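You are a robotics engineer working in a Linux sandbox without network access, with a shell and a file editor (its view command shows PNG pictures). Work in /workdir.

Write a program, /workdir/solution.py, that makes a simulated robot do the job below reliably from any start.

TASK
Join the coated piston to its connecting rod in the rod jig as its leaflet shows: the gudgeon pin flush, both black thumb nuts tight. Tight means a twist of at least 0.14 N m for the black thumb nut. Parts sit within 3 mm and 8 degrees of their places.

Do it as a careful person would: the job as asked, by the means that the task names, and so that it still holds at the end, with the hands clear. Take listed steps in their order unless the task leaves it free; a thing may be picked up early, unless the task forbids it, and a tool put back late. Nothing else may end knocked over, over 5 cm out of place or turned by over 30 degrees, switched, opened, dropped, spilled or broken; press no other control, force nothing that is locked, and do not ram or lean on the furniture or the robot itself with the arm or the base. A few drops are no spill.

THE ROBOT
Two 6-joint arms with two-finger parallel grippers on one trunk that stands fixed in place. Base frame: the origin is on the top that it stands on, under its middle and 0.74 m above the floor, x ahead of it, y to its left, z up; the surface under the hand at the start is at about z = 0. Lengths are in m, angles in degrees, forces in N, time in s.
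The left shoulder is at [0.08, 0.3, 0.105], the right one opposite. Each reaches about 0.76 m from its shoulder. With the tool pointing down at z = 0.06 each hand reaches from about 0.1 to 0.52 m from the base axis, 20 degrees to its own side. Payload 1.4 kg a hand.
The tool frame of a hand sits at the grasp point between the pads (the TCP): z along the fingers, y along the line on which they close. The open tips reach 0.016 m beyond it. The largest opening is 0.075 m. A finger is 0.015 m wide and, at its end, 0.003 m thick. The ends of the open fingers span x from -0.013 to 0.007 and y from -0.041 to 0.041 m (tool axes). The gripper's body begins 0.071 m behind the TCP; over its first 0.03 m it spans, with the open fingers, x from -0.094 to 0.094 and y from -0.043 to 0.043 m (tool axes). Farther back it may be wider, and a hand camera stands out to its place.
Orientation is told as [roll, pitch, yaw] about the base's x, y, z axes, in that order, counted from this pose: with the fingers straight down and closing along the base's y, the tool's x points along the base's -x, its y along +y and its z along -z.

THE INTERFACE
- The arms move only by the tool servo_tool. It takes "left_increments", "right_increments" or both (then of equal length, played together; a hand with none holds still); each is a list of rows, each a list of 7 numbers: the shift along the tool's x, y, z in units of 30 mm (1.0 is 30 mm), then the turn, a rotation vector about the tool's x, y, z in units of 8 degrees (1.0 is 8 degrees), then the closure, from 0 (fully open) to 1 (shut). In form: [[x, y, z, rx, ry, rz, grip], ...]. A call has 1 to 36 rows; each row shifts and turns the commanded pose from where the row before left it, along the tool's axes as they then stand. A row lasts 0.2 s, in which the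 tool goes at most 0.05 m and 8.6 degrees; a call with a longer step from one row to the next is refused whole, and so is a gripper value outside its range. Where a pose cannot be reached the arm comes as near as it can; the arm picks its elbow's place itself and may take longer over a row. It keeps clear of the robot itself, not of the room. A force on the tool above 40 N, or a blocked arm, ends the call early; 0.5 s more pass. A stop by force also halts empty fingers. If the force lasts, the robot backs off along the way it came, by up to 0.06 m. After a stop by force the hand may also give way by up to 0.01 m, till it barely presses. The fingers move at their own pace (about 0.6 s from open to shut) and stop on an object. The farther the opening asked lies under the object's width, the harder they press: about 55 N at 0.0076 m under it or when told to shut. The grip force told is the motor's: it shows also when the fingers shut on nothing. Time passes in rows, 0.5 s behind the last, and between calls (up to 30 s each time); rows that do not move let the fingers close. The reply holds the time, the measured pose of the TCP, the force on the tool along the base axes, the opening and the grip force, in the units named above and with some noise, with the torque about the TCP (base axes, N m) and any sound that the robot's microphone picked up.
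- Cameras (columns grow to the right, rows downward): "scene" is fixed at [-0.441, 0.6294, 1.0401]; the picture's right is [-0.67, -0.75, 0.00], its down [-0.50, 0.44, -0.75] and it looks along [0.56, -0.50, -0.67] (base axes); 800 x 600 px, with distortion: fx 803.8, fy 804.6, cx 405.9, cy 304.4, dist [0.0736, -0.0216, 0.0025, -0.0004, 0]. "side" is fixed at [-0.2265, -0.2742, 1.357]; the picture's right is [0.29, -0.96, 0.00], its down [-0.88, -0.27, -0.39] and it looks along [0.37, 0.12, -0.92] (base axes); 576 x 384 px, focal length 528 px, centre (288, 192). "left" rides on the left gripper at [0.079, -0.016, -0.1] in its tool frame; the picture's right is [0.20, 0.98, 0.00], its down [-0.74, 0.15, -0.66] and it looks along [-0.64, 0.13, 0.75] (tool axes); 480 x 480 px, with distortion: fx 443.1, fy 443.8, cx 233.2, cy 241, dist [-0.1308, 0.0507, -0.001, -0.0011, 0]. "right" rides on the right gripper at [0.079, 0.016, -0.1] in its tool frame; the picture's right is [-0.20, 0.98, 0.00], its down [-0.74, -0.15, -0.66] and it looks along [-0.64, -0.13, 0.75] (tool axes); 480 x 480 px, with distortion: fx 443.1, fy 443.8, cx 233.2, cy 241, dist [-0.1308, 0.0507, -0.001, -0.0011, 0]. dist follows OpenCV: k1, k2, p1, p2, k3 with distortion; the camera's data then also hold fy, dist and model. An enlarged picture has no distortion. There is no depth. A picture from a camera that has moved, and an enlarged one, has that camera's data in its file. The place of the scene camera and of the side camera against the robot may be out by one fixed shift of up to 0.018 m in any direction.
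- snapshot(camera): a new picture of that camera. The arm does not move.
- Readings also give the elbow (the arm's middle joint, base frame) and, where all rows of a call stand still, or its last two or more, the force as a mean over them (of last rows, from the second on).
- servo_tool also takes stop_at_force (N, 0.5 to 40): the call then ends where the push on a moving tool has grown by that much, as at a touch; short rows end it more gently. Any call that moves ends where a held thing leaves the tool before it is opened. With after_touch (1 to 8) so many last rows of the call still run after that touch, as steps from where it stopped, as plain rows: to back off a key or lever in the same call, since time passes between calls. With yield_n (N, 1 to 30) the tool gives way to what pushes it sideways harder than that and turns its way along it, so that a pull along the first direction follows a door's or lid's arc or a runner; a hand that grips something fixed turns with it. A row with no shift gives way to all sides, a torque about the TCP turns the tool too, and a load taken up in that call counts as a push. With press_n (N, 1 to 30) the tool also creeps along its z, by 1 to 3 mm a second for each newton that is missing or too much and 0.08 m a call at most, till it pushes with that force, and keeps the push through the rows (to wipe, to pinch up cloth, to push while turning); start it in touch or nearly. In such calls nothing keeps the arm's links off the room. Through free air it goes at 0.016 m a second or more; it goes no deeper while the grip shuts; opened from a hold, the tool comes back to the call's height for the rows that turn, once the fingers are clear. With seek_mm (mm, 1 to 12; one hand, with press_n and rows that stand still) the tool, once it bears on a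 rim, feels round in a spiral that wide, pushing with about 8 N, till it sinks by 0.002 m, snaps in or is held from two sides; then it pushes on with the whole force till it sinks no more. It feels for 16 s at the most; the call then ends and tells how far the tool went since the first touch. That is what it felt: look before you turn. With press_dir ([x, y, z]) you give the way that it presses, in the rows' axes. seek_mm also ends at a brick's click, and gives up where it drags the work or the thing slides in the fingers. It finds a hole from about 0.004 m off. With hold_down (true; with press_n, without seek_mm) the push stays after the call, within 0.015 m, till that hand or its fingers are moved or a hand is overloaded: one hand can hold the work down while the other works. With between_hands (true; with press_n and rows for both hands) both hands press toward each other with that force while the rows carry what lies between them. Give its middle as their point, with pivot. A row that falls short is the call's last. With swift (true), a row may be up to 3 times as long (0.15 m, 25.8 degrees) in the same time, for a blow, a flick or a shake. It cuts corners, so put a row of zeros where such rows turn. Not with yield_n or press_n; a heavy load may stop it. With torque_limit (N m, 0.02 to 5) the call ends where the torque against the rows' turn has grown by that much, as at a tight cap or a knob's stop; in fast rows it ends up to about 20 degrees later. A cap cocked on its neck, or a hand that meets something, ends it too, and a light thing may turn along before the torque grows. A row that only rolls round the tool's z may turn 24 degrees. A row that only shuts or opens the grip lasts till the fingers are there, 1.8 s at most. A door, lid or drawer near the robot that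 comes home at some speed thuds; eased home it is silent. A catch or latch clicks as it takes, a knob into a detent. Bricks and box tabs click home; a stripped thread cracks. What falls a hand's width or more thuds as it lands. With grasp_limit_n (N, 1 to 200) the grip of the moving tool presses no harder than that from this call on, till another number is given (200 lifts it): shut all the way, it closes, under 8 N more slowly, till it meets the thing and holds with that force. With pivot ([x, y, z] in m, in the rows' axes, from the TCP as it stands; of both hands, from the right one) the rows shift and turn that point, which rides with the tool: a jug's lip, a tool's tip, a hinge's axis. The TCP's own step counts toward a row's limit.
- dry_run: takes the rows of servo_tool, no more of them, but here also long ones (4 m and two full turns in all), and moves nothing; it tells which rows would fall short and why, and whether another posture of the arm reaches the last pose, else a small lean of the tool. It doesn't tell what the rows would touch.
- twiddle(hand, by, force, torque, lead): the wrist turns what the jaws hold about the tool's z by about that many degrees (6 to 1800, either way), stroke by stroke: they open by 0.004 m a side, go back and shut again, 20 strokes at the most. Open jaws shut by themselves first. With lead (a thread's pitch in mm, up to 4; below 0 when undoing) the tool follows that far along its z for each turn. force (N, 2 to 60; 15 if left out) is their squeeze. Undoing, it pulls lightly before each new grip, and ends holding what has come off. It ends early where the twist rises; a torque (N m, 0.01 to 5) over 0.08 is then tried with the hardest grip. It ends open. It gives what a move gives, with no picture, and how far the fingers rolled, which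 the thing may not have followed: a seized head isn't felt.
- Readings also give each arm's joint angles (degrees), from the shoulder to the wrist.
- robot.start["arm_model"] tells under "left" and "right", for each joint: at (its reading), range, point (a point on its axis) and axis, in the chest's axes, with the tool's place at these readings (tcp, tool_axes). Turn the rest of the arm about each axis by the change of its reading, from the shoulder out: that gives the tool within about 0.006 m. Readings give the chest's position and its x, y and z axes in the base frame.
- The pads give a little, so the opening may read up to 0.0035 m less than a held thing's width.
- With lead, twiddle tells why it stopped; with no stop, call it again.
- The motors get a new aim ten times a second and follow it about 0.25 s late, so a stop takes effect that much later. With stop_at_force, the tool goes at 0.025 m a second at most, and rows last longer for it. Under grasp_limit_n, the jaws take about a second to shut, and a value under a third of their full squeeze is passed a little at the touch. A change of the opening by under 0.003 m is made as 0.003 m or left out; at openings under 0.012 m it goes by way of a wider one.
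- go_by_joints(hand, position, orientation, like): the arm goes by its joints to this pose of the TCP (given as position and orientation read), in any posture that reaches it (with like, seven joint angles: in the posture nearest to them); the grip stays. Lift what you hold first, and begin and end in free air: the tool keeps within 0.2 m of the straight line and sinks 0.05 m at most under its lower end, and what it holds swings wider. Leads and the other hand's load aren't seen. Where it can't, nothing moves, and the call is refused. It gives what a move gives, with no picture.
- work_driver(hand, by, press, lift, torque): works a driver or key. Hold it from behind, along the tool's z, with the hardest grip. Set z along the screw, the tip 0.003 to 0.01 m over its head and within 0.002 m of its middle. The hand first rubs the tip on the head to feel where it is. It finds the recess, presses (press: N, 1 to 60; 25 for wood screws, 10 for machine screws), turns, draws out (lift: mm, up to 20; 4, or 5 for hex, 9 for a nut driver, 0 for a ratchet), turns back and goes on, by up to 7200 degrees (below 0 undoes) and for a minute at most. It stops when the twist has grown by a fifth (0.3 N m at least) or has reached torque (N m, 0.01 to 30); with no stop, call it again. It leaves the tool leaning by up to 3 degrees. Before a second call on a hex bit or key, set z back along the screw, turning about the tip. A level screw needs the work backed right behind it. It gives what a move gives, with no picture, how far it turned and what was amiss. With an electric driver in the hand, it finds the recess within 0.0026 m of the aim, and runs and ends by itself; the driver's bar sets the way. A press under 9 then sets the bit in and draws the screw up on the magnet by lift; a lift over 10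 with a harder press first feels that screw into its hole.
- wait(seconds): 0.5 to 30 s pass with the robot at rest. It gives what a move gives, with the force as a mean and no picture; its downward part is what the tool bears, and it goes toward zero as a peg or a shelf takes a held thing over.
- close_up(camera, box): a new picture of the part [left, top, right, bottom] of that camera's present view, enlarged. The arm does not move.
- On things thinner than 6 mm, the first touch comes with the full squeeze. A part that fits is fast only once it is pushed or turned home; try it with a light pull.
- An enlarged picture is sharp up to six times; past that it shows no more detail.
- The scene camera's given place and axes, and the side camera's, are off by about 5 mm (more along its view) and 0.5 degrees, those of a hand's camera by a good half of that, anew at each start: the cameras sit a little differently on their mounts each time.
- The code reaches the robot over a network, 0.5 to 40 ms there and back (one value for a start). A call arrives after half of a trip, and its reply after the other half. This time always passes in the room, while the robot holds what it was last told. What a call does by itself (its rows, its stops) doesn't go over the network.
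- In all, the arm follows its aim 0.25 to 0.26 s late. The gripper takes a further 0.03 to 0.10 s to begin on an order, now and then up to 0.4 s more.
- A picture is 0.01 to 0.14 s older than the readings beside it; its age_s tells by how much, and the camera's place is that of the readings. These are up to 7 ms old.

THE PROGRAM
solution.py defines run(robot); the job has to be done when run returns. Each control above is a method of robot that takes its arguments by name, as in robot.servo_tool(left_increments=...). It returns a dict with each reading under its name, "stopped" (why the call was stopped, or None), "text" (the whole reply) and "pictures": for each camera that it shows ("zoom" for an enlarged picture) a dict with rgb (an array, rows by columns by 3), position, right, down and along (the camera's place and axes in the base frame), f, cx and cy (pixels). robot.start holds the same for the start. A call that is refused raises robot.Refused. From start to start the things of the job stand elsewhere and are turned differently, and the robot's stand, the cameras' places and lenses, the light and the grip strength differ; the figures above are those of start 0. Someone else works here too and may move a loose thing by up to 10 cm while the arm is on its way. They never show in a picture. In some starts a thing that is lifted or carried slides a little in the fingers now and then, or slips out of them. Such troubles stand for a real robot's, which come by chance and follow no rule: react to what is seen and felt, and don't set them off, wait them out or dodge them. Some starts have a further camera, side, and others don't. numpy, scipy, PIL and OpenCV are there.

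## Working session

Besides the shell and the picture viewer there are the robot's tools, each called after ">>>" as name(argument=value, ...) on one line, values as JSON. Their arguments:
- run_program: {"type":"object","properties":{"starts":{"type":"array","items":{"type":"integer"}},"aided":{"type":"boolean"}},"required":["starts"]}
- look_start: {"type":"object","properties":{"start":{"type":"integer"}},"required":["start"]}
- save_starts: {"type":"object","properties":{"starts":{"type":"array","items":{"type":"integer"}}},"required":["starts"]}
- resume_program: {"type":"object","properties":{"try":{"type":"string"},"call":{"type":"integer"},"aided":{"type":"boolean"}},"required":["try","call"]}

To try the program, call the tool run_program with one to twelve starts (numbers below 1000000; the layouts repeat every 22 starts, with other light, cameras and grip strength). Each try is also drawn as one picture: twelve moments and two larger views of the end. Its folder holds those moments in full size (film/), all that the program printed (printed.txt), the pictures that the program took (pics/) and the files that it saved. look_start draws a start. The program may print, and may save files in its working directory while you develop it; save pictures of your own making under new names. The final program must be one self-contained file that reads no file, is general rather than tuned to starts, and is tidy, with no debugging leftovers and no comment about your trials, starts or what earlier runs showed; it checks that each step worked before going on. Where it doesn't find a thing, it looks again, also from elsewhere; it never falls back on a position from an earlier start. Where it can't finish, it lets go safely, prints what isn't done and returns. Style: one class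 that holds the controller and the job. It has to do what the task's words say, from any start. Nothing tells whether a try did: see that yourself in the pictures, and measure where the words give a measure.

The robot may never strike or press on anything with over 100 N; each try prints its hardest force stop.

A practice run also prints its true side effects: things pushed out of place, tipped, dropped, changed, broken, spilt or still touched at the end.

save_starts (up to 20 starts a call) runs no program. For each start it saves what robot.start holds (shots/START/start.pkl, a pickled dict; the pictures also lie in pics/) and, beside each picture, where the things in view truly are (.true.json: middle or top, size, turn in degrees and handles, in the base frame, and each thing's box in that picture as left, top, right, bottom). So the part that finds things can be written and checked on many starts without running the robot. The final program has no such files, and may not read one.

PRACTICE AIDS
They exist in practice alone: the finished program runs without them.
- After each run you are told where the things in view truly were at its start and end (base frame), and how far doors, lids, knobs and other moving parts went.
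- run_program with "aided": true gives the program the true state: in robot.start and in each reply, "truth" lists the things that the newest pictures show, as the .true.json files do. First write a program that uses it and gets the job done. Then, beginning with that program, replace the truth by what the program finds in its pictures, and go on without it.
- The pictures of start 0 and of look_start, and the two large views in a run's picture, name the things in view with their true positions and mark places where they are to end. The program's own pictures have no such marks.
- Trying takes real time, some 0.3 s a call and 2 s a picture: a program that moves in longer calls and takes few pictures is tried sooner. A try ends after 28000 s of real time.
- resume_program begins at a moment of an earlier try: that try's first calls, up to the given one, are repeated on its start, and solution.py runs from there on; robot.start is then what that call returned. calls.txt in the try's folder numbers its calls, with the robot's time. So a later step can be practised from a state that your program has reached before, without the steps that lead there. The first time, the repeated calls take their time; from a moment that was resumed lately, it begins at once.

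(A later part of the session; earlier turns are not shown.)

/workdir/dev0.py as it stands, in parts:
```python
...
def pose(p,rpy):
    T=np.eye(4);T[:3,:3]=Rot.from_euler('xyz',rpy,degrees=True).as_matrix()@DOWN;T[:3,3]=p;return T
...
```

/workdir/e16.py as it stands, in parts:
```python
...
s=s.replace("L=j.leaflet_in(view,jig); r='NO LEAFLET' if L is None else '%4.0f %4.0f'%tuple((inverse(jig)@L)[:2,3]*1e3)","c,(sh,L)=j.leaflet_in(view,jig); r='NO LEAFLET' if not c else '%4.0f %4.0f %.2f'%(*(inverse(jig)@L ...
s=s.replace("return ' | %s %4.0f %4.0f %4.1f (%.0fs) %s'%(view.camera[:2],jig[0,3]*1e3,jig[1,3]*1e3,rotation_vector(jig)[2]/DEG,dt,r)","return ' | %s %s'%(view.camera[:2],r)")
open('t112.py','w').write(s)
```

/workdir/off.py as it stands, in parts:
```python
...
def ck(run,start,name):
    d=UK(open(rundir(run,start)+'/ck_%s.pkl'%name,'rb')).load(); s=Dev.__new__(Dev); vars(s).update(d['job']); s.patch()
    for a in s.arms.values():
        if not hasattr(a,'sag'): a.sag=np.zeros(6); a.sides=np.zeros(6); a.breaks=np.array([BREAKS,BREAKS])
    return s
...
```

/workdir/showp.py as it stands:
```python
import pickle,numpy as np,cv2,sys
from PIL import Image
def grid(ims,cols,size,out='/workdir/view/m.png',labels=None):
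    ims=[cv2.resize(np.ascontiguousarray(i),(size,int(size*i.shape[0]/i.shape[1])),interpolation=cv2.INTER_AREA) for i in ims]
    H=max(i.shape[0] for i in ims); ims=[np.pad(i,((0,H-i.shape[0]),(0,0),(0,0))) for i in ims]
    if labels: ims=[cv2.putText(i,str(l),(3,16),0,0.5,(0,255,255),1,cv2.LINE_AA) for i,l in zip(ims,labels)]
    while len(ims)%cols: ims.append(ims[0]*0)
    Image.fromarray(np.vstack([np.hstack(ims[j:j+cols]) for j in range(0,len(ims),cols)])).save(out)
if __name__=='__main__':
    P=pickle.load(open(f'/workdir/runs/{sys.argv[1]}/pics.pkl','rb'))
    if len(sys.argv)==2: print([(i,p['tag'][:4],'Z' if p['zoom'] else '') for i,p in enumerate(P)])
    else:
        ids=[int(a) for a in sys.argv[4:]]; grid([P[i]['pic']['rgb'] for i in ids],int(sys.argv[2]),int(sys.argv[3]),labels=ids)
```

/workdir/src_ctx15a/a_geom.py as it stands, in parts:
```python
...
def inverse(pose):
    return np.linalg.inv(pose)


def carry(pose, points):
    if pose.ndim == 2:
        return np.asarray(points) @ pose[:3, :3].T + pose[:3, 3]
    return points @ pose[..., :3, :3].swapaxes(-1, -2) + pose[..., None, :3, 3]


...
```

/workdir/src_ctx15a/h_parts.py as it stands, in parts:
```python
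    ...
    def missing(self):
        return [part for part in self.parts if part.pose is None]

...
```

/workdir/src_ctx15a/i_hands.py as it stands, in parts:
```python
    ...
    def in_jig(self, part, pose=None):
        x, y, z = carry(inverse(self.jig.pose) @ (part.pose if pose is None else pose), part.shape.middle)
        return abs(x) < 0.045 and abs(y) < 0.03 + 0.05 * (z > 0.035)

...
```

>>> run_program(starts=[20,21,1028,1083,1043,1096,1034,1035,1036,1037,1038,1040])

```text
start 20: the program ran to its end; ended at 2278 s after 1454 calls; force stops 0; side effects: none; picture: runs/042_start20/film.png
truly, at the start (base frame, m): 
truly, at the end (base frame, m): crown guard middle [0.345, -0.11, 0.016], turned -96.0 degrees; coated piston middle [0.346, -0.11, 0.034], turned -180.0 degrees; connecting rod middle [0.345, -0.11, 0.086], turned 180.0 degrees; gudgeon pin middle [0.345, -0.11, 0.04], turned -1.0 degrees; bearing shell middle [0.344, -0.11, 0.103], turned 180.0 degrees; shell keeper middle [0.344, -0.111, 0.112], turned 0.0 degrees; bearing shell middle [0.344, -0.11, 0.123], turned 179.0 degrees; rod cap middle [0.344, -0.11, 0.125], turned -1.0 degrees; black thumb nut middle [0.372, -0.11, 0.14], turned -142.0 degrees; black thumb nut middle [0.316, -0.11, 0.139], turned 146.0 degrees; wide bright piston middle [0.327, 0.285, 0.023], turned 10.0 degrees; narrow bright piston middle [0.245, 0.285, 0.02], turned -20.0 degrees; narrow bright piston middle [0.327, 0.38, 0.02], turned -130.0 degrees; wide bright piston middle [0.245, 0.38, 0.023], turned -65.0 degrees; ribbed parts rest middle [0.265, -0.31, 0.005], turned -90.0 degrees; steel piston pin middle [0.322, -0.58, 0.167], turned 0.0 degrees
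At the gudgeon pin: the pin is not where it was.
The piston is on its rod: the pin is flush and both nuts are tight.
cpu 394

start 21: the program ran to its end; ended at 1210 s after 681 calls; force stops 0; side effects: none; picture: runs/042_start21/film.png
truly, at the start (base frame, m): 
truly, at the end (base frame, m): 
At the cup: the cup has slid in the fingers.
At the cup: the cup has slid in the fingers.
At the cup: the cup has slid in the fingers.
At the cup: the cup has slid in the fingers.
At the cup: the cup has slid in the fingers.
At the cup: the cup has slid in the fingers.
At the cup: the cup is not where it was.
At the cup: the cup has slid in the fingers.
At the cup: the cup has slid in the fingers.
Not done: cup, piston, rod, gudgeon pin, lower shell, journal, upper shell, cap, near nut, far nut.
cpu 208

start 1028: the program ran to its end; ended at 2295 s after 1562 calls; force stops 0; side effects: none; picture: runs/042_start1028/film.png
truly, at the start (base frame, m): 
truly, at the end (base frame, m): crown guard middle [0.345, -0.21, 0.016], turned -35.0 degrees; coated piston middle [0.346, -0.21, 0.034], turned -1.0 degrees; connecting rod middle [0.346, -0.211, 0.086], turned 180.0 degrees; gudgeon pin middle [0.345, -0.211, 0.04], turned -1.0 degrees; bearing shell middle [0.346, -0.211, 0.103], turned 0.0 degrees; shell keeper middle [0.346, -0.211, 0.112], turned 0.0 degrees; bearing shell middle [0.346, -0.211, 0.123], turned 180.0 degrees; rod cap middle [0.345, -0.211, 0.125], turned 180.0 degrees; black thumb nut middle [0.318, -0.211, 0.14], turned 118.0 degrees; black thumb nut middle [0.374, -0.211, 0.139], turned 25.0 degrees; wide bright piston middle [0.245, 0.28, 0.023], turned -65.0 degrees; narrow bright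 piston middle [0.327, 0.28, 0.02], turned -130.0 degrees; wide bright piston middle [0.327, 0.185, 0.023], turned 10.0 degrees; narrow bright piston middle [0.245, 0.185, 0.02], turned -20.0 degrees; ribbed parts rest middle [0.26, -0.421, 0.005], turned -93.0 degrees; marking pallet middle [0.345, 0.46, 0.045], turned -90.0 degrees
At the far nut: the nut is not in the hand.
The piston is on its rod: the pin is flush and both nuts are tight.
cpu 342

start 1083: the program ran to its end; ended at 2196 s after 1472 calls; force stops 0; side effects: none; picture: runs/042_start1083/film.png
truly, at the start (base frame, m): 
truly, at the end (base frame, m): crown guard middle [0.345, -0.21, 0.016], turned -155.0 degrees; coated piston middle [0.345, -0.21, 0.034], turned -1.0 degrees; connecting rod middle [0.345, -0.21, 0.086], turned -180.0 degrees; gudgeon pin middle [0.345, -0.21, 0.04], turned 0.0 degrees; bearing shell middle [0.346, -0.209, 0.103], turned -180.0 degrees; shell keeper middle [0.346, -0.21, 0.113], turned 0.0 degrees; bearing shell middle [0.346, -0.21, 0.123], turned 0.0 degrees; rod cap middle [0.346, -0.21, 0.125], turned 180.0 degrees; black thumb nut middle [0.374, -0.21, 0.139], turned -91.0 degrees; black thumb nut middle [0.318, -0.21, 0.14], turned -58.0 degrees; narrow bright piston middle [0.327, 0.28, 0.02], turned -130.0 degrees; wide bright piston middle [0.245, 0.28, 0.023], turned -65.0 degrees; wide bright piston middle [0.327, 0.185, 0.023], turned 10.0 degrees; narrow bright piston middle [0.245, 0.185, 0.02], turned -20.0 degrees; ribbed parts rest middle [0.265, -0.41, 0.005], turned -90.0 degrees; marking pallet middle [0.345, 0.46, 0.045], turned -90.0 degrees
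The piston is on its rod: the pin is flush and both nuts are tight.
cpu 347

start 1043: the program ran to its end; ended at 2327 s after 1594 calls; force stops 0; side effects: none; picture: runs/042_start1043/film.png
truly, at the start (base frame, m): 
truly, at the end (base frame, m): crown guard middle [0.345, -0.11, 0.016], turned -7.0 degrees; coated piston middle [0.344, -0.11, 0.034], turned 0.0 degrees; connecting rod middle [0.345, -0.11, 0.086], turned -179.0 degrees; gudgeon pin middle [0.345, -0.109, 0.04], turned 0.0 degrees; bearing shell middle [0.346, -0.11, 0.103], turned -179.0 degrees; shell keeper middle [0.346, -0.11, 0.112], turned -179.0 degrees; bearing shell middle [0.346, -0.11, 0.123], turned -179.0 degrees; rod cap middle [0.345, -0.11, 0.125], turned 0.0 degrees; black thumb nut middle [0.318, -0.11, 0.14], turned 38.0 degrees; black thumb nut middle [0.374, -0.11, 0.139], turned 16.0 degrees; wide bright piston middle [0.327, 0.285, 0.023], turned 10.0 degrees; narrow bright piston middle [0.245, 0.285, 0.02], turned -20.0 degrees; wide bright piston middle [0.245, 0.38, 0.023], turned -65.0 degrees; narrow bright piston middle [0.327, 0.38, 0.02], turned -130.0 degrees; ribbed parts rest middle [0.265, -0.31, 0.005], turned -90.0 degrees; steel piston pin middle [0.322, -0.58, 0.167], turned 0.0 degrees
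The piston is on its rod: the pin is flush and both nuts are tight.
cpu 358

start 1096: the program ran to its end; ended at 2432 s after 1636 calls; force stops 0; side effects: none; picture: runs/042_start1096/film.png
truly, at the start (base frame, m): 
truly, at the end (base frame, m): crown guard middle [0.345, -0.21, 0.016], turned 109.0 degrees; coated piston middle [0.345, -0.21, 0.034], turned 179.0 degrees; connecting rod middle [0.345, -0.21, 0.086], turned -180.0 degrees; gudgeon pin middle [0.345, -0.21, 0.04], turned 180.0 degrees; bearing shell middle [0.346, -0.21, 0.103], turned 0.0 degrees; shell keeper middle [0.346, -0.211, 0.113], turned 0.0 degrees; bearing shell middle [0.346, -0.21, 0.123], turned 180.0 degrees; rod cap middle [0.346, -0.21, 0.125], turned 0.0 degrees; black thumb nut middle [0.374, -0.21, 0.139], turned -31.0 degrees; black thumb nut middle [0.318, -0.21, 0.14], turned 164.0 degrees; wide bright piston middle [0.245, 0.28, 0.023], turned -65.0 degrees; narrow bright piston middle [0.327, 0.28, 0.02], turned -130.0 degrees; wide bright piston middle [0.327, 0.185, 0.023], turned 10.0 degrees; narrow bright piston middle [0.245, 0.185, 0.02], turned -20.0 degrees; ribbed parts rest middle [0.265, -0.41, 0.005], turned -90.0 degrees; marking pallet middle [0.345, 0.46, 0.045], turned -90.0 degrees
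At the piston: the piston is not in the hand.
At the rod: the rod is not in the hand.
At the journal: the spool is not where it was.
The piston is on its rod: the pin is flush and both nuts are tight.
cpu 349

start 1034: the program ran to its end; ended at 2394 s after 1591 calls; force stops 0; side effects: none; picture: runs/042_start1034/film.png
truly, at the start (base frame, m): 
truly, at the end (base frame, m): crown guard middle [0.345, -0.11, 0.016], turned 57.0 degrees; coated piston middle [0.345, -0.11, 0.034], turned 179.0 degrees; connecting rod middle [0.345, -0.11, 0.086], turned -180.0 degrees; gudgeon pin middle [0.345, -0.11, 0.04], turned 179.0 degrees; bearing shell middle [0.344, -0.111, 0.103], turned -180.0 degrees; shell keeper middle [0.344, -0.111, 0.112], turned 0.0 degrees; bearing shell middle [0.344, -0.111, 0.123], turned 1.0 degrees; rod cap middle [0.343, -0.111, 0.125], turned 0.0 degrees; black thumb nut middle [0.316, -0.11, 0.139], turned 172.0 degrees; black thumb nut middle [0.372, -0.11, 0.14], turned 165.0 degrees; wide bright piston middle [0.327, 0.285, 0.023], turned 10.0 degrees; narrow bright piston middle [0.245, 0.285, 0.02], turned -20.0 degrees; narrow bright piston middle [0.327, 0.38, 0.02], turned -130.0 degrees; wide bright piston middle [0.245, 0.38, 0.023], turned -65.0 degrees; ribbed parts rest middle [0.271, -0.338, 0.005], turned -87.0 degrees; steel piston pin middle [0.322, -0.58, 0.167], turned 0.0 degrees
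At the rod: the rod is not in the hand.
At the lower shell: the shell is not where it was.
At the cap: the cap is not in the hand.
At the cap: the cap is not where it was.
The piston is on its rod: the pin is flush and both nuts are tight.
cpu 350

start 1035: the program ran to its end; ended at 2574 s after 1764 calls; force stops 0; side effects: none; picture: runs/042_start1035/film.png
truly, at the start (base frame, m): 
truly, at the end (base frame, m): crown guard middle [0.295, -0.06, 0.016], turned -119.0 degrees; coated piston middle [0.295, -0.06, 0.034], turned 0.0 degrees; connecting rod middle [0.296, -0.06, 0.086], turned 180.0 degrees; gudgeon pin middle [0.295, -0.06, 0.04], turned 180.0 degrees; bearing shell middle [0.296, -0.06, 0.103], turned -1.0 degrees; shell keeper middle [0.296, -0.061, 0.112], turned 179.0 degrees; bearing shell middle [0.296, -0.06, 0.123], turned 179.0 degrees; rod cap middle [0.295, -0.06, 0.125], turned 179.0 degrees; black thumb nut middle [0.324, -0.06, 0.139], turned -136.0 degrees; black thumb nut middle [0.268, -0.06, 0.14], turned 133.0 degrees; wide bright piston middle [0.277, 0.335, 0.023], turned 10.0 degrees; steel piston pin middle [0.272, -0.53, 0.167], turned 0.0 degrees; steel piston pin middle [0.346, -0.53, 0.167], turned 0.0 degrees; narrow bright piston middle [0.195, 0.335, 0.02], turned -20.0 degrees; narrow bright piston middle [0.277, 0.43, 0.02], turned -130.0 degrees; ribbed parts rest middle [0.215, -0.26, 0.005], turned -90.0 degrees
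At the gudgeon pin: the gudgeon pin has jammed.
At the gudgeon pin: the pin was lost from sight.
The piston is on its rod: the pin is flush and both nuts are tight.
cpu 434

start 1036: the program ran to its end; ended at 2388 s after 1534 calls; force stops 0; side effects: none; picture: runs/042_start1036/film.png
truly, at the start (base frame, m): 
truly, at the end (base frame, m): crown guard middle [0.345, -0.21, 0.016], turned -121.0 degrees; coated piston middle [0.345, -0.21, 0.034], turned -180.0 degrees; connecting rod middle [0.345, -0.21, 0.086], turned -180.0 degrees; gudgeon pin middle [0.345, -0.209, 0.04], turned -180.0 degrees; bearing shell middle [0.346, -0.21, 0.103], turned 0.0 degrees; shell keeper middle [0.346, -0.21, 0.112], turned -180.0 degrees; bearing shell middle [0.346, -0.21, 0.123], turned -180.0 degrees; rod cap middle [0.345, -0.21, 0.125], turned -179.0 degrees; black thumb nut middle [0.374, -0.21, 0.139], turned 4.0 degrees; black thumb nut middle [0.318, -0.21, 0.14], turned 11.0 degrees; wide bright piston middle [0.245, 0.28, 0.023], turned -65.0 degrees; narrow bright piston middle [0.327, 0.28, 0.02], turned -130.0 degrees; wide bright piston middle [0.327, 0.185, 0.023], turned 10.0 degrees; narrow bright piston middle [0.245, 0.185, 0.02], turned -20.0 degrees; ribbed parts rest middle [0.265, -0.41, 0.005], turned -90.0 degrees; marking pallet middle [0.345, 0.46, 0.045], turned -90.0 degrees
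At the gudgeon pin: the gudgeon pin did not go home.
The piston is on its rod: the pin is flush and both nuts are tight.
cpu 397

start 1037: the program ran to its end; ended at 2021 s after 1317 calls; force stops 0; side effects: none; picture: runs/042_start1037/film.png
truly, at the start (base frame, m): 
truly, at the end (base frame, m): crown guard middle [0.345, -0.11, 0.016], turned 120.0 degrees; coated piston middle [0.345, -0.11, 0.034], turned 179.0 degrees; connecting rod middle [0.346, -0.11, 0.086], turned -180.0 degrees; gudgeon pin middle [0.345, -0.11, 0.04], turned -1.0 degrees; bearing shell middle [0.346, -0.11, 0.103], turned -180.0 degrees; shell keeper middle [0.346, -0.109, 0.112], turned 0.0 degrees; bearing shell middle [0.346, -0.11, 0.123], turned -180.0 degrees; rod cap middle [0.346, -0.11, 0.125], turned 0.0 degrees; black thumb nut middle [0.318, -0.11, 0.14], turned -127.0 degrees; black thumb nut middle [0.374, -0.11, 0.14], turned -129.0 degrees; wide bright piston middle [0.327, 0.285, 0.023], turned 10.0 degrees; narrow bright piston middle [0.245, 0.285, 0.02], turned -20.0 degrees; wide bright piston middle [0.245, 0.38, 0.023], turned -65.0 degrees; narrow bright piston middle [0.327, 0.38, 0.02], turned -130.0 degrees; ribbed parts rest middle [0.265, -0.31, 0.005], turned -90.0 degrees; steel piston pin middle [0.322, -0.58, 0.167], turned 0.0 degrees
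The piston is on its rod: the pin is flush and both nuts are tight.
cpu 338

start 1038: the program ran to its end; ended at 2271 s after 1542 calls; force stops 0; side effects: none; picture: runs/042_start1038/film.png
truly, at the start (base frame, m): 
truly, at the end (base frame, m): crown guard middle [0.295, -0.06, 0.016], turned -92.0 degrees; coated piston middle [0.295, -0.06, 0.034], turned 0.0 degrees; connecting rod middle [0.295, -0.06, 0.086], turned 180.0 degrees; gudgeon pin middle [0.295, -0.06, 0.04], turned 0.0 degrees; bearing shell middle [0.294, -0.06, 0.103], turned 0.0 degrees; shell keeper middle [0.294, -0.06, 0.112], turned 0.0 degrees; bearing shell middle [0.294, -0.06, 0.123], turned 179.0 degrees; rod cap middle [0.294, -0.06, 0.125], turned -1.0 degrees; black thumb nut middle [0.322, -0.06, 0.14], turned -136.0 degrees; black thumb nut middle [0.266, -0.06, 0.139], turned 170.0 degrees; wide bright piston middle [0.277, 0.335, 0.023], turned 10.0 degrees; steel piston pin middle [0.272, -0.53, 0.167], turned 0.0 degrees; steel piston pin middle [0.346, -0.53, 0.167], turned 0.0 degrees; narrow bright piston middle [0.195, 0.335, 0.02], turned -20.0 degrees; ribbed parts rest middle [0.215, -0.26, 0.005], turned -90.0 degrees; grey pin tray middle [0.29, -0.55, 0.143], turned 0.0 degrees
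At the lower shell: the shell is not where it was.
The piston is on its rod: the pin is flush and both nuts are tight.
cpu 324

start 1040: the program ran to its end; ended at 2119 s after 1436 calls; force stops 0; side effects: none; picture: runs/042_start1040/film.png
truly, at the start (base frame, m): 
truly, at the end (base frame, m): crown guard middle [0.296, -0.06, 0.016], turned 168.0 degrees; coated piston middle [0.295, -0.06, 0.034], turned -1.0 degrees; connecting rod middle [0.295, -0.06, 0.086], turned -179.0 degrees; gudgeon pin middle [0.296, -0.06, 0.04], turned 179.0 degrees; bearing shell middle [0.294, -0.06, 0.103], turned 1.0 degrees; shell keeper middle [0.294, -0.061, 0.112], turned -179.0 degrees; bearing shell middle [0.294, -0.06, 0.123], turned -180.0 degrees; rod cap middle [0.294, -0.06, 0.125], turned -180.0 degrees; black thumb nut middle [0.266, -0.06, 0.139], turned 61.0 degrees; black thumb nut middle [0.322, -0.06, 0.14], turned 76.0 degrees; wide bright piston middle [0.277, 0.335, 0.023], turned 10.0 degrees; steel piston pin middle [0.272, -0.53, 0.167], turned 0.0 degrees; steel piston pin middle [0.346, -0.53, 0.167], turned 0.0 degrees; narrow bright piston middle [0.195, 0.335, 0.02], turned -20.0 degrees; ribbed parts rest middle [0.215, -0.26, 0.005], turned -90.0 degrees; grey pin tray middle [0.29, -0.55, 0.143], turned 0.0 degrees
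The piston is on its rod: the pin is flush and both nuts are tight.
cpu 339
```

```bash
cd /workdir; grep -v "^ *settle\|^ *pulse\|^ *glide" runs/042_start21/log.txt | awk '/survey|missing/{f=1} f' | cut -c1-210 | head -70
```

```text
missing [] ['furniture', 'leaflet', 'tray'] True
CHECKPOINT survey call 74 t 164.5 cpu 24
 open_up cup right 10.2 room 2.0 7s
PICK cup cup right 17.0 at [ 429.04 -120.17    0.06] tilts [14, 15] tcp [-2.77  0.   22.34] z [ 0.26  0.   -0.97] x [-0.97  0.   -0.26] way [0. 0. 1.] cpu 34
  grip right 68.0 -> 68.1 0.0
  #30 r   jig 68/162 4.4 cup 73/511 3.5
  #31 r   jig 72/264 4.8 cup 73/497 0.8
  #32 r   jig 78/325 3.5 cup 71/480 1.2
  grip right 0.0 -> 57.5 8.0
  #33 r   jig 68/153 1.4 cup 70/465 0.6
  #34 r [-3.62  1.05 100.08 |-0.31  0.68  0.85]  jig 75/464 1.3 cup 71/473 0.3
  bearings #35 l True  jig 64/777 1.7 
 watcher True az 71 el 27 d 295
  #36 r [-3.55  0.70 100.05 |-0.26  0.67  0.84]  jig 76/464 0.0 cup 70/475 0.1
  #37 l [-3.97  0.77 100.37 |-0.38  0.67  1.11]  jig 61/374 0.2 cup 70/76 3.3
  #38 r [-0.21 -0.28 100.67 |-0.53 -0.13  0.81]  jig 77/470 0.3 cup 73/472 0.1
  #39 l [-0.24 -0.27 100.68 |-0.56 -0.14  0.87]  jig 56/364 0.2 cup 75/78 1.1
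  #40 r [-0.56 -0.16 70.91 |-0.07  0.11  0.18]  jig 75/669 0.6 cup 68/417 0.1
  #41 l [-0.73 -0.16 71.01 |-0.26  0.24 -0.02]  jig 64/599 0.6 cup 63/147 1.1
  #42 r [-1.15  0.07 39.20 |-0.08  0.46 -0.06]  jig 72/875 0.9 cup 69/174 1.4
  #43 l [-0.98  0.05 39.16 |-0.02  0.54 -0.05]  jig 64/802 0.4 cup 66/251 1.4
  #44 r [ 0.83 -0.65 29.54 | 1.53 -0.47 -0.61]  jig 72/920 1.0 cup* 69/133 7.7
  #45 l [-1.57 -0.20 31.19 | 2.27 -0.25 -1.50]  jig 60/835 0.7 cup 62/190 3.0
TROUBLE the cup has slid in the fingers
REGROUP cup
  #46 r   cup 73/451 1.3
  grip right 64.0 -> 63.7 0.0
  #47 r   cup 72/522 4.7
  ident cup True 0.5 #49 score 0.71 shown 1.00 colour 0.90 around 0.00 [285.47  21.57  -0.04]
regrouped; missing []
 open_up cup right 9.2 room 2.0 8s
PICK cup cup right 16.0 at [285.49  21.44   0.15] tilts [14, 15] tcp [-2.77  0.   22.34] z [ 0.26  0.   -0.97] x [-0.97  0.   -0.26] way [0. 0. 1.] cpu 54
  grip right 68.0 -> 67.6 0.1
  #50 r   cup 71/520 2.7
  #51 r   cup 72/510 1.8
  #52 r   cup 72/489 1.1
  grip right 0.0 -> 57.3 10.1
  #53 r   cup 71/476 0.8
  #54 r [-2.66 -0.79 100.25 |-0.02  0.21 -0.39]  jig 75/462 0.7 cup 72/471 0.3
  bearings #55 l True  jig 64/711 0.8 
 watcher True az 68 el 30 d 297
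  #56 r [-2.21 -0.96 100.57 | 0.05  0.12 -0.56]  jig 76/462 0.1 cup 71/468 0.1
  #57 l [-3.21 -0.83 101.49 |-0.27  0.22 -0.66]  jig 64/321 0.8 cup 61/158 5.5
  #58 r [-0.15  0.12 101.76 |-0.07 -0.43 -0.71]  jig 77/465 0.2 cup 72/463 0.1
  #59 l [-0.19  0.13 101.79 |-0.08 -0.42 -0.57]  jig 63/323 0.1 cup 62/147 1.1
  #60 r [-0.91 -1.73 70.64 |-0.16  0.11  0.07]  jig 73/581 0.6 cup 67/408 0.1
  #61 l [-1.16 -1.68 70.74 |-0.08  0.26  0.18]  jig 65/545 0.1 cup 67/242 3.4
  #62 r [ 0.66  0.55 40.47 | 0.09  0.48  0.15]  jig 73/879 0.5 cup 68/200 1.7
  #63 l [ 0.60  0.58 40.45 | 0.24  0.42  0.19]  jig 63/811 0.7 cup 65/254 0.5
  #64 r [ 1.02  0.36 30.36 | 1.65 -0.49 -0.03]  jig 70/892 0.8 cup* 68/140 2.6
  #65 l [-0.13  0.28 31.29 | 1.96 -0.42 -0.39]  jig 62/883 0.7 cup 64/228 1.6
TROUBLE the cup has slid in the fingers
REGROUP cup
  #66 r   cup 72/465 1.0
  grip right 64.0 -> 64.4 0.1
  #67 r   cup 71/525 3.5
  ident cup True 0.5 #69 score 0.68 shown 1.00 colour 0.92 around 0.00 [285.84  24.32   2.3 ]
regrouped; missing []
 open_up cup right 8.2 room 2.0 9s
PICK cup cup right 15.0 at [286.88  25.33   0.42] tilts [14, 15] tcp [-2.77  0.   22.34] z [ 0.26  0.   -0.97] x [-0.97  0.   -0.26] way [0. 0. 1.] cpu 75
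  grip right 68.0 -> 68.3 0.1
  #70 r   cup 71/516 5.7
  #71 r   cup 72/506 1.4
  #72 r   cup 72/487 1.2
  grip right 0.0 -> 56.8 11.8
  #73 r   cup 71/467 0.8
  #74 r [-1.24 -0.40 101.32 |-0.05  0.18 -0.62]  jig 74/474 0.6 cup 72/469 0.2
  bearings #75 l True  jig 64/774 0.6 
 watcher True az 74 el 26 d 288
  #76 r [-1.10 -0.64 101.46 |-0.01  0.18 -0.63]  jig 75/467 0.0 cup 71/461 0.1
```

View /workdir/runs/042_start21/film.png

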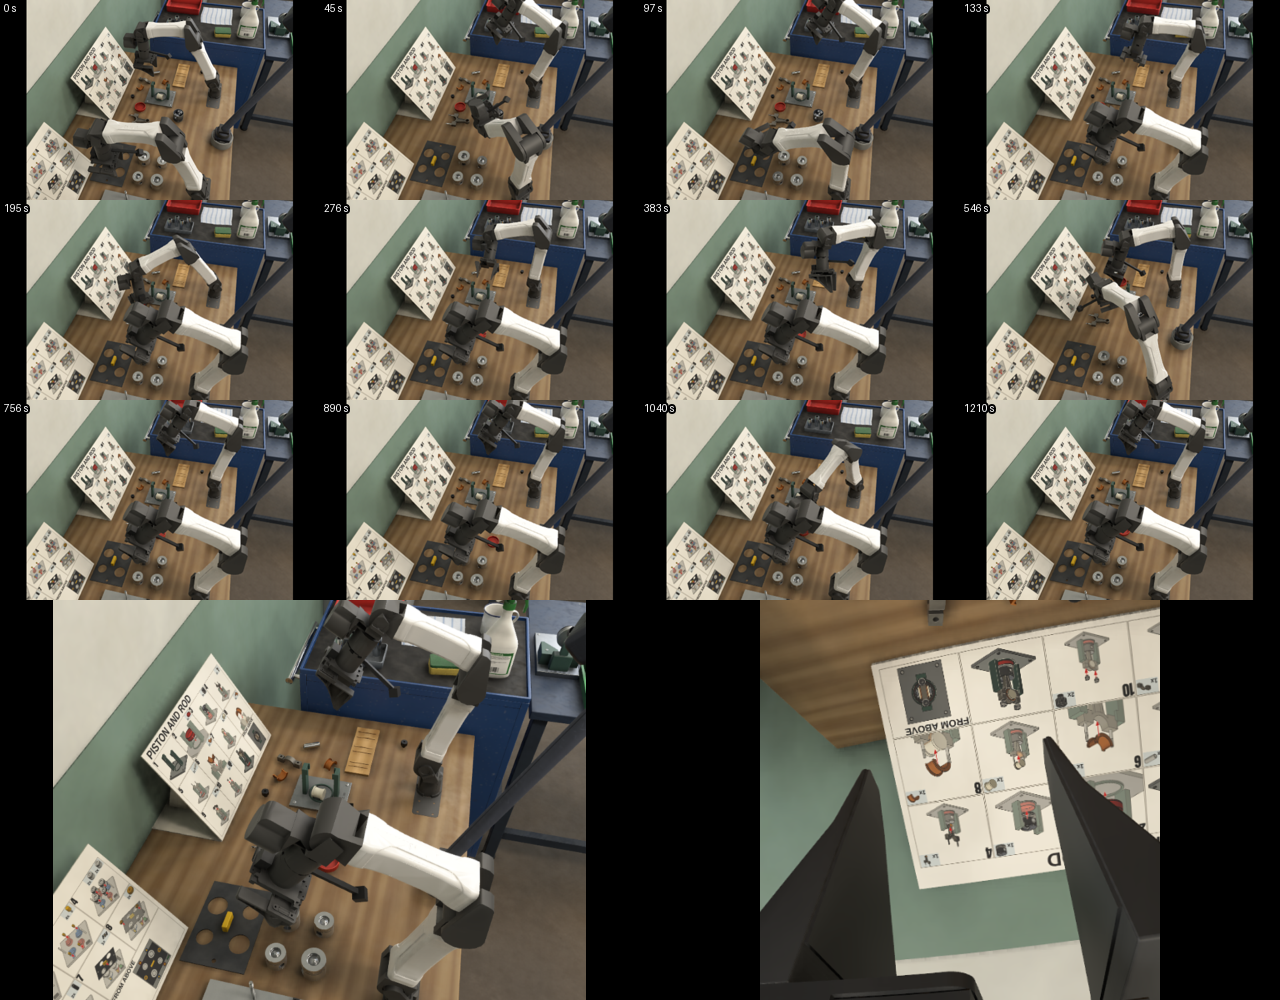

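```bash
cd /workdir && cat > t126.py <<'EOF'
from off import *
solution.LOG=open('/dev/null','w')
for x in sys.argv[1:]:
    run,st=map(int,x.split(':')); j=ck(run,st,'survey')
    for p in j.parts:
        if p.pose is None: print(p.kind,None); continue
        T=inverse(j.jig.pose)@p.pose
        if np.linalg.norm(T[:2,3])<.11: print(x,p.kind,(carry(T,p.shape.middle)*1e3).round(),T[:3,2].round(2),T[:3,1].round(2),j.in_jig(p))
EOF
python t126.py 42:21 42:20 42:1034 42:1036 42:1035; python off.py 42 3 420 21:30,44,45; sed -n 254,345p src/i_hands.py
```

```text
42:21 spool [-1. 14. 24.] [-0.   -0.02  1.  ] [-0.99  0.15 -0.  ] True
42:20 shell [ -7. -48.  18.] [ 0. -0.  1.] [-0.9  -0.43  0.  ] False
42:1036 pin [-64.  -8.  17.] [-0.01 -0.02  1.  ] [0.1  0.99 0.02] False
42:1036 nut [ 73. -76.  10.] [ 0.   -0.01  1.  ] [-0.05  1.    0.01] False
42:1035 spool [  -0. -101.   16.] [ 0. -0.  1.] [-0.18  0.98  0.  ] False
42:1035 nut [ 91. -53.  10.] [-0.   -0.01  1.  ] [-0.07  1.    0.01] False
        self.carry_to(hand, frame(EZ * LIFT) @ pose)
        for height in (12 * MM, 4 * MM):
            self.shift(hand, frame(EZ * height) @ pose @ inverse(arm.hold))
        self.settle(hand, pose @ inverse(arm.hold), pose[:3, 3], spread((3, 3, 0.8), 1.5), False, 8)
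        if part.pose[2, 3] > pose[2, 3] + 8 * MM:
            raise Trouble('the %s was held up on its way down' % part.kind)
        self.release(hand)
        pose = tipped(part.kind, part.pose, KINDS[part.kind].rests + KINDS[part.kind].rare, 30)
        self.found(part, pose, carry(pose, part.shape.middle) + EZ)
        if not self.look_at(hand, part):
            raise Trouble('the %s did not stay where it was put' % part.kind)

    def lay_down(self, hand):
        """Puts the held part back where it lay, or else on a free spot, as gently as its hold allows."""
        arm, part, home = self.arms[hand], self.arms[hand].load, self.errand.stops[0].pose
        kind, obstacles, held = KINDS[part.kind], self.surroundings(part)[hand], [frame(axes=part.pose[:3, :3])]
        options = [(kind.rests, 0), (kind.rests, 5), (kind.rare, 0), (kind.rests, 15), (held, 0)]
        spots = (frame(EZ * height * MM) @ pose for rests, height in options
                 for pose in islice(self.free_poses(part, rests), 40))
        for pose in chain([] if self.in_jig(part, home) else [home], spots):
            poses, opening = pose @ kind.alike, arm.width + 2 * RELEASE_GAP
            ratings = self.rate(hand, poses @ inverse(arm.hold), self.table_stop(pose), opening, obstacles, MM)
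            if np.isfinite(ratings).any():
                return self.put_down(hand, poses[np.argmax(ratings)])
        raise Trouble('no spot was found for the %s' % part.kind)

    # ------------------------------------------------------------ bringing a part to its place

    def aim(self, hand, step, gap, mate=None):
        """The tool's pose that has the held part a gap short of its place."""
        return self.seat(step, gap, mate) @ inverse(self.arms[hand].hold)

    def gap(self, part, step, gate):
        """How far a part is short of its place."""
        seat = self.seat(step, 0, gate.mate)
        return (carry(part.pose, gate.point) - carry(seat, gate.point)) @ seat[:3, :3] @ step.place[:3, :3].T @ step.way

    def stand_ins(self, hand, tools):
        """An arm's bodies with its tool at each of some poses, and as it is."""
        arm = self.arms[hand]
        postures = backward(arm.base, np.array([*tools, self.tool(hand)]))
        return [arm_bodies(hand, arm.base, joints, arm.opening) for joints in postures if np.isfinite(joints).all()]

    def post(self, hand, point, others, cost):
        """Brings a hand's camera, clear of some bodies, to that view of a point whose eye costs least."""
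        arm = self.arms[hand]
        options = self.viewpoints(hand, point, (0.19, 0.3), (0, 55), 8000, others)[:120]
        order = np.argsort([cost(eye) for eye in (forward(arm.base, options) @ arm.mount)[:, :3, 3]])
        return any(self.travel(hand, joints) and self.take_bearings(hand) for joints in options[order[:4]])

    def post_watcher(self, hand, tools, part, pose, gate):
        """Brings the other hand's camera to where it adds most to what is known of how a part stands to a gate.

        The part will be at a pose then and the hand at the first of some poses, all of which the camera keeps clear of."""
        worker = self.stand_ins(hand, tools)
        shown, mates = (part.shape, pose), [(each.shape, each.pose) for each in self.placed.values()]
        middle, point, scales = carry(pose, part.shape.middle), carry(pose, gate.point), self.scales(gate.fit)
        effects = self.thing_effects(part, point) - self.thing_effects(self.placed[gate.mate], point)
        known = np.linalg.inv(effects @ self.doubt @ effects.T + np.diag(0.2 * gate.fit ** 2))

        def cost(eye):
            view = imagined_view(eye, middle, 2 * part.shape.radius + 0.05)
            left = blur(view, [shown], worker[0] + mates, point) + blur(view, mates, worker[0] + [shown], point)
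            return np.trace(scales @ np.linalg.inv(known + np.linalg.inv(left)) @ scales.T)

        return self.post(OTHER[hand], middle, sum(worker, [shown]), cost)

    def watch_gate(self, hand, step, gate):
        final = self.aim(hand, step, step.drop)
        tools = [self.aim(hand, step, gate.contact + HOVER), final, backed(final, step.back)]
        self.post_watcher(hand, tools, self.arms[hand].load, self.seat(step, gate.contact + HOVER), gate)
        self.follow(hand, False)

    def mates(self, part=None):
        return [each for each in self.placed.values() if each is not self.jig and each is not part]

    def watch(self, part, hands=HANDS):
        """Sights a part and those that are in place; tells whether a camera found it, or None if none could show it."""
        found = [self.look_at(hand, part, self.mates(part)) for hand in hands]
        return max((each for each in found if each is not None), default=None)

    def inspect(self, part, gate):
        """Sights a part in the jig with both hands, each from where it sees most."""
        for hand in HANDS:
            self.post_watcher(hand, [], part, part.pose, gate)
        return self.watch(part)

    def jostle_mates(self, kept=0.95):
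        for mate in self.mates():
            self.jostle(mate, kept)

    def follow(self, hand, touching):
```

View /workdir/view/m.png

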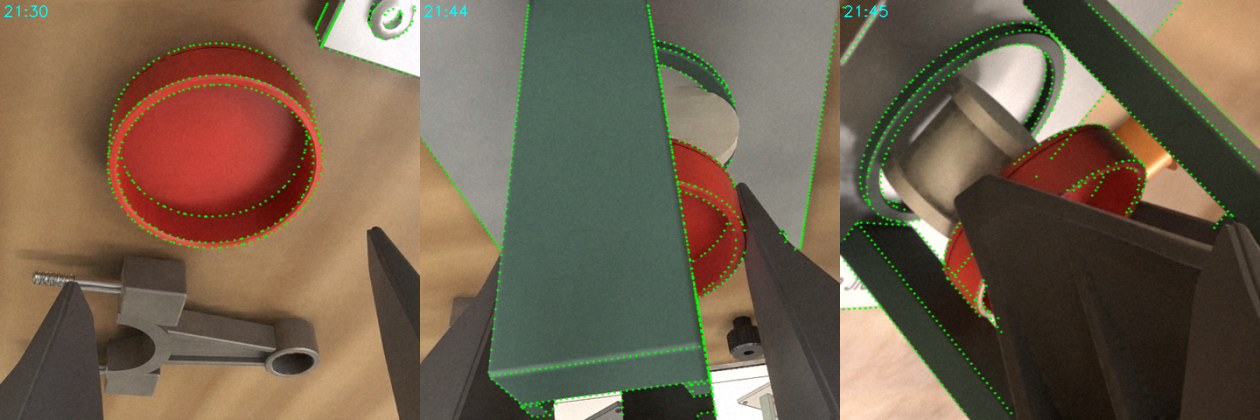

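```bash
cd /workdir && cat > t127.py <<'EOF'
from off import *
solution.LOG=open('/dev/null','w')
seen={}
for d in sorted(glob.glob('runs/03[2347]_start*')+glob.glob('runs/042_start*'),reverse=True):
    run,st=int(d[5:8]),int(d.split('start')[1])
    if st%22 in seen: continue
    j=ck(run,st,'survey')
    if j.missing(): continue
    seen[st%22]=(run,st,j)
img=np.full((760,1000,3),255,np.uint8)
col=dict(cup=(255,0,0),piston=(0,0,0),rod=(120,120,120),shell=(255,140,0),spool=(200,200,0),cap=(0,160,0),pin=(0,0,255),nut=(200,0,200))
px=lambda p:(int(500-p[1]*1100),int(330-p[0]*1100))
for k,(run,st,j) in sorted(seen.items()):
    out=[]
    for p in j.parts:
        T=inverse(j.jig.pose)@p.pose; m=carry(T,p.shape.middle)
        cv2.putText(img,str(k),(px(m)[0]-6,px(m)[1]+4),0,.4,col[p.kind],1,cv2.LINE_AA)
        out.append('%s %4.0f %4.0f'%(p.kind[:3],*m[:2]*1e3))
    print('%2d %d:%d jig %3.0f %4.0f %2.0f|'%(k,run,st,*j.jig.pose[:2,3]*1e3,np.degrees(np.arctan2(j.jig.pose[1,0],j.jig.pose[0,0]))),' '.join(out))
cv2.rectangle(img,px((.075,.0595)),px((-.075,-.0595)),(0,0,0)); cv2.circle(img,px((0,0)),38,(0,0,0))
for i,(k,c) in enumerate(col.items()): cv2.putText(img,k,(10,20+18*i),0,.5,c,1,cv2.LINE_AA)
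cv2.imwrite('view/m.png',img[...,::-1])
pickle.dump({k:v[:2] for k,v in seen.items()},open('layouts.pkl','wb'))
EOF
python t127.py
```

```text
 0 42:1034 jig 352 -109 -0| cup  -34  170 pis -192  228 rod   94  182 she   92 -142 she -197   75 spo  -34 -133 cap  129  -71 pin -206  -86 nut -109  -77 nut   -2 -248
 1 42:1035 jig 282  -50 -0| cup -177  171 pis  -70  259 rod   80  161 she   95 -137 she -149    1 spo   -0 -101 cap  112    3 pin   48 -199 nut -151 -132 nut   91  -53
 2 42:1036 jig 344 -195  0| cup  121   48 pis  -93  170 rod   81  224 she    6 -129 she  112 -291 spo -108   93 cap   78 -156 pin  -64   -8 nut   73  -76 nut  146 -150
 3 42:1037 jig 338 -110  0| cup -153   99 pis  -36  297 rod  100  224 she -112   -6 she   -5 -144 spo   46 -250 cap   87 -127 pin  217 -272 nut  103  -87 nut   96  116
 4 42:1038 jig 302  -67 -0| cup -225  -57 pis  -28  196 rod   97  156 she  147  -84 she   16 -118 spo  122 -290 cap  122   18 pin   43 -230 nut  -19 -212 nut  -99  -62
 5 42:1083 jig 340 -215 -0| cup -205   65 pis -120  181 rod   57  229 she   96 -188 she   -8 -178 spo -213 -215 cap -185 -109 pin   92 -124 nut   97 -254 nut   36 -278
 6 42:1040 jig 294  -71 -1| cup -150   -8 pis  -68  230 rod   50  150 she   87 -258 she   -4 -106 spo  106  -44 cap   88 -139 pin   16 -193 nut   40  -69 nut  -11 -287
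 7 34:51 jig 289  -71  0| cup  -20  122 pis -190  136 rod   55  248 she  108 -145 she  135  -55 spo   23 -299 cap  121   86 pin   53 -188 nut  150 -208 nut -116    7
 8 34:52 jig 302  -58 -0| cup  136  -18 pis  -93  236 rod   97  148 she   73 -157 she   67 -241 spo -125  -31 cap  140 -158 pin  -31 -101 nut -110   48 nut -158  -91
 9 42:1043 jig 339 -114 -0| cup -158   45 pis -104  267 rod   28  220 she  130 -158 she    7 -145 spo   61 -169 cap  159 -238 pin -186 -286 nut   21   98 nut  120  -25
10 34:54 jig 306  -65  0| cup   24  131 pis -126  182 rod   56  234 she    6 -196 she   16 -116 spo  -55  -98 cap  231 -229 pin  -56 -133 nut  133   20 nut  103 -107
11 34:55 jig 286  -55 -0| cup -166  111 pis  -86  273 rod  106  111 she -161   -1 she  113 -114 spo  145   -2 cap   60 -191 pin  -73   34 nut  155  -93 nut   63  -70
12 37:1024 jig 297 -150  0| cup -208   22 pis -151  234 rod   81  170 she   -8 -145 she  -74  -28 spo -106   47 cap   78 -158 pin  127  -65 nut   50  -76 nut   90   89
13 37:1025 jig 300  -61  0| cup -136  145 pis  -69  279 rod  113  145 she   49 -156 she   15 -230 spo -135  -59 cap  118 -160 pin  154  -63 nut   32  -67 nut  108 -278
14 37:1026 jig 345  -88 -0| cup  134   -4 pis  -70  285 rod  108  195 she -173  -86 she  107 -127 spo   19  -48 cap   96 -196 pin  -61  -65 nut  -26   99 nut  180 -216
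15 37:1027 jig 348 -207  0| cup  141   68 pis -163  198 rod   95  197 she   71 -109 she   -5 -149 spo -239 -252 cap  140  -37 pin  -23  107 nut   96 -239 nut   10 -290
16 42:1028 jig 354 -214 -0| cup -164  187 pis  -32  141 rod   83  167 she  112  -69 she  -85  -74 spo -195 -201 cap   15   78 pin  -57 -299 nut  102 -231 nut -112   41
17 37:1029 jig 287  -60  0| cup -140   81 pis -191  167 rod  -20  138 she    2 -157 she   93 -281 spo  -70   44 cap  132   78 pin -176  -15 nut   66 -141 nut  112  -44
18 42:1096 jig 340 -216  0| cup -190  277 pis -199  154 rod  111  178 she  118  -27 she -196   31 spo -160 -103 cap   18 -207 pin  -79  176 nut  153 -250 nut   62 -118
19 37:1031 jig 295 -118 -0| cup  -45  104 pis  -78  257 rod   92  222 she   16  -51 she    9 -167 spo  124  -30 cap   85   52 pin -171    1 nut  115 -205 nut   19 -117
20 42:20 jig 351 -120  0| cup  -23  128 pis  -35  288 rod   85  245 she  125  -73 she   -7  -48 spo -133  -36 cap  122   60 pin   18 -260 nut  122 -269 nut -218 -127
21 42:21 jig 341 -217  0| cup   89   96 pis -120  120 rod   72  184 she  126  -38 she    1 -120 spo   -1   14 cap  118 -104 pin   72 -182 nut -195 -250 nut  148   35
```

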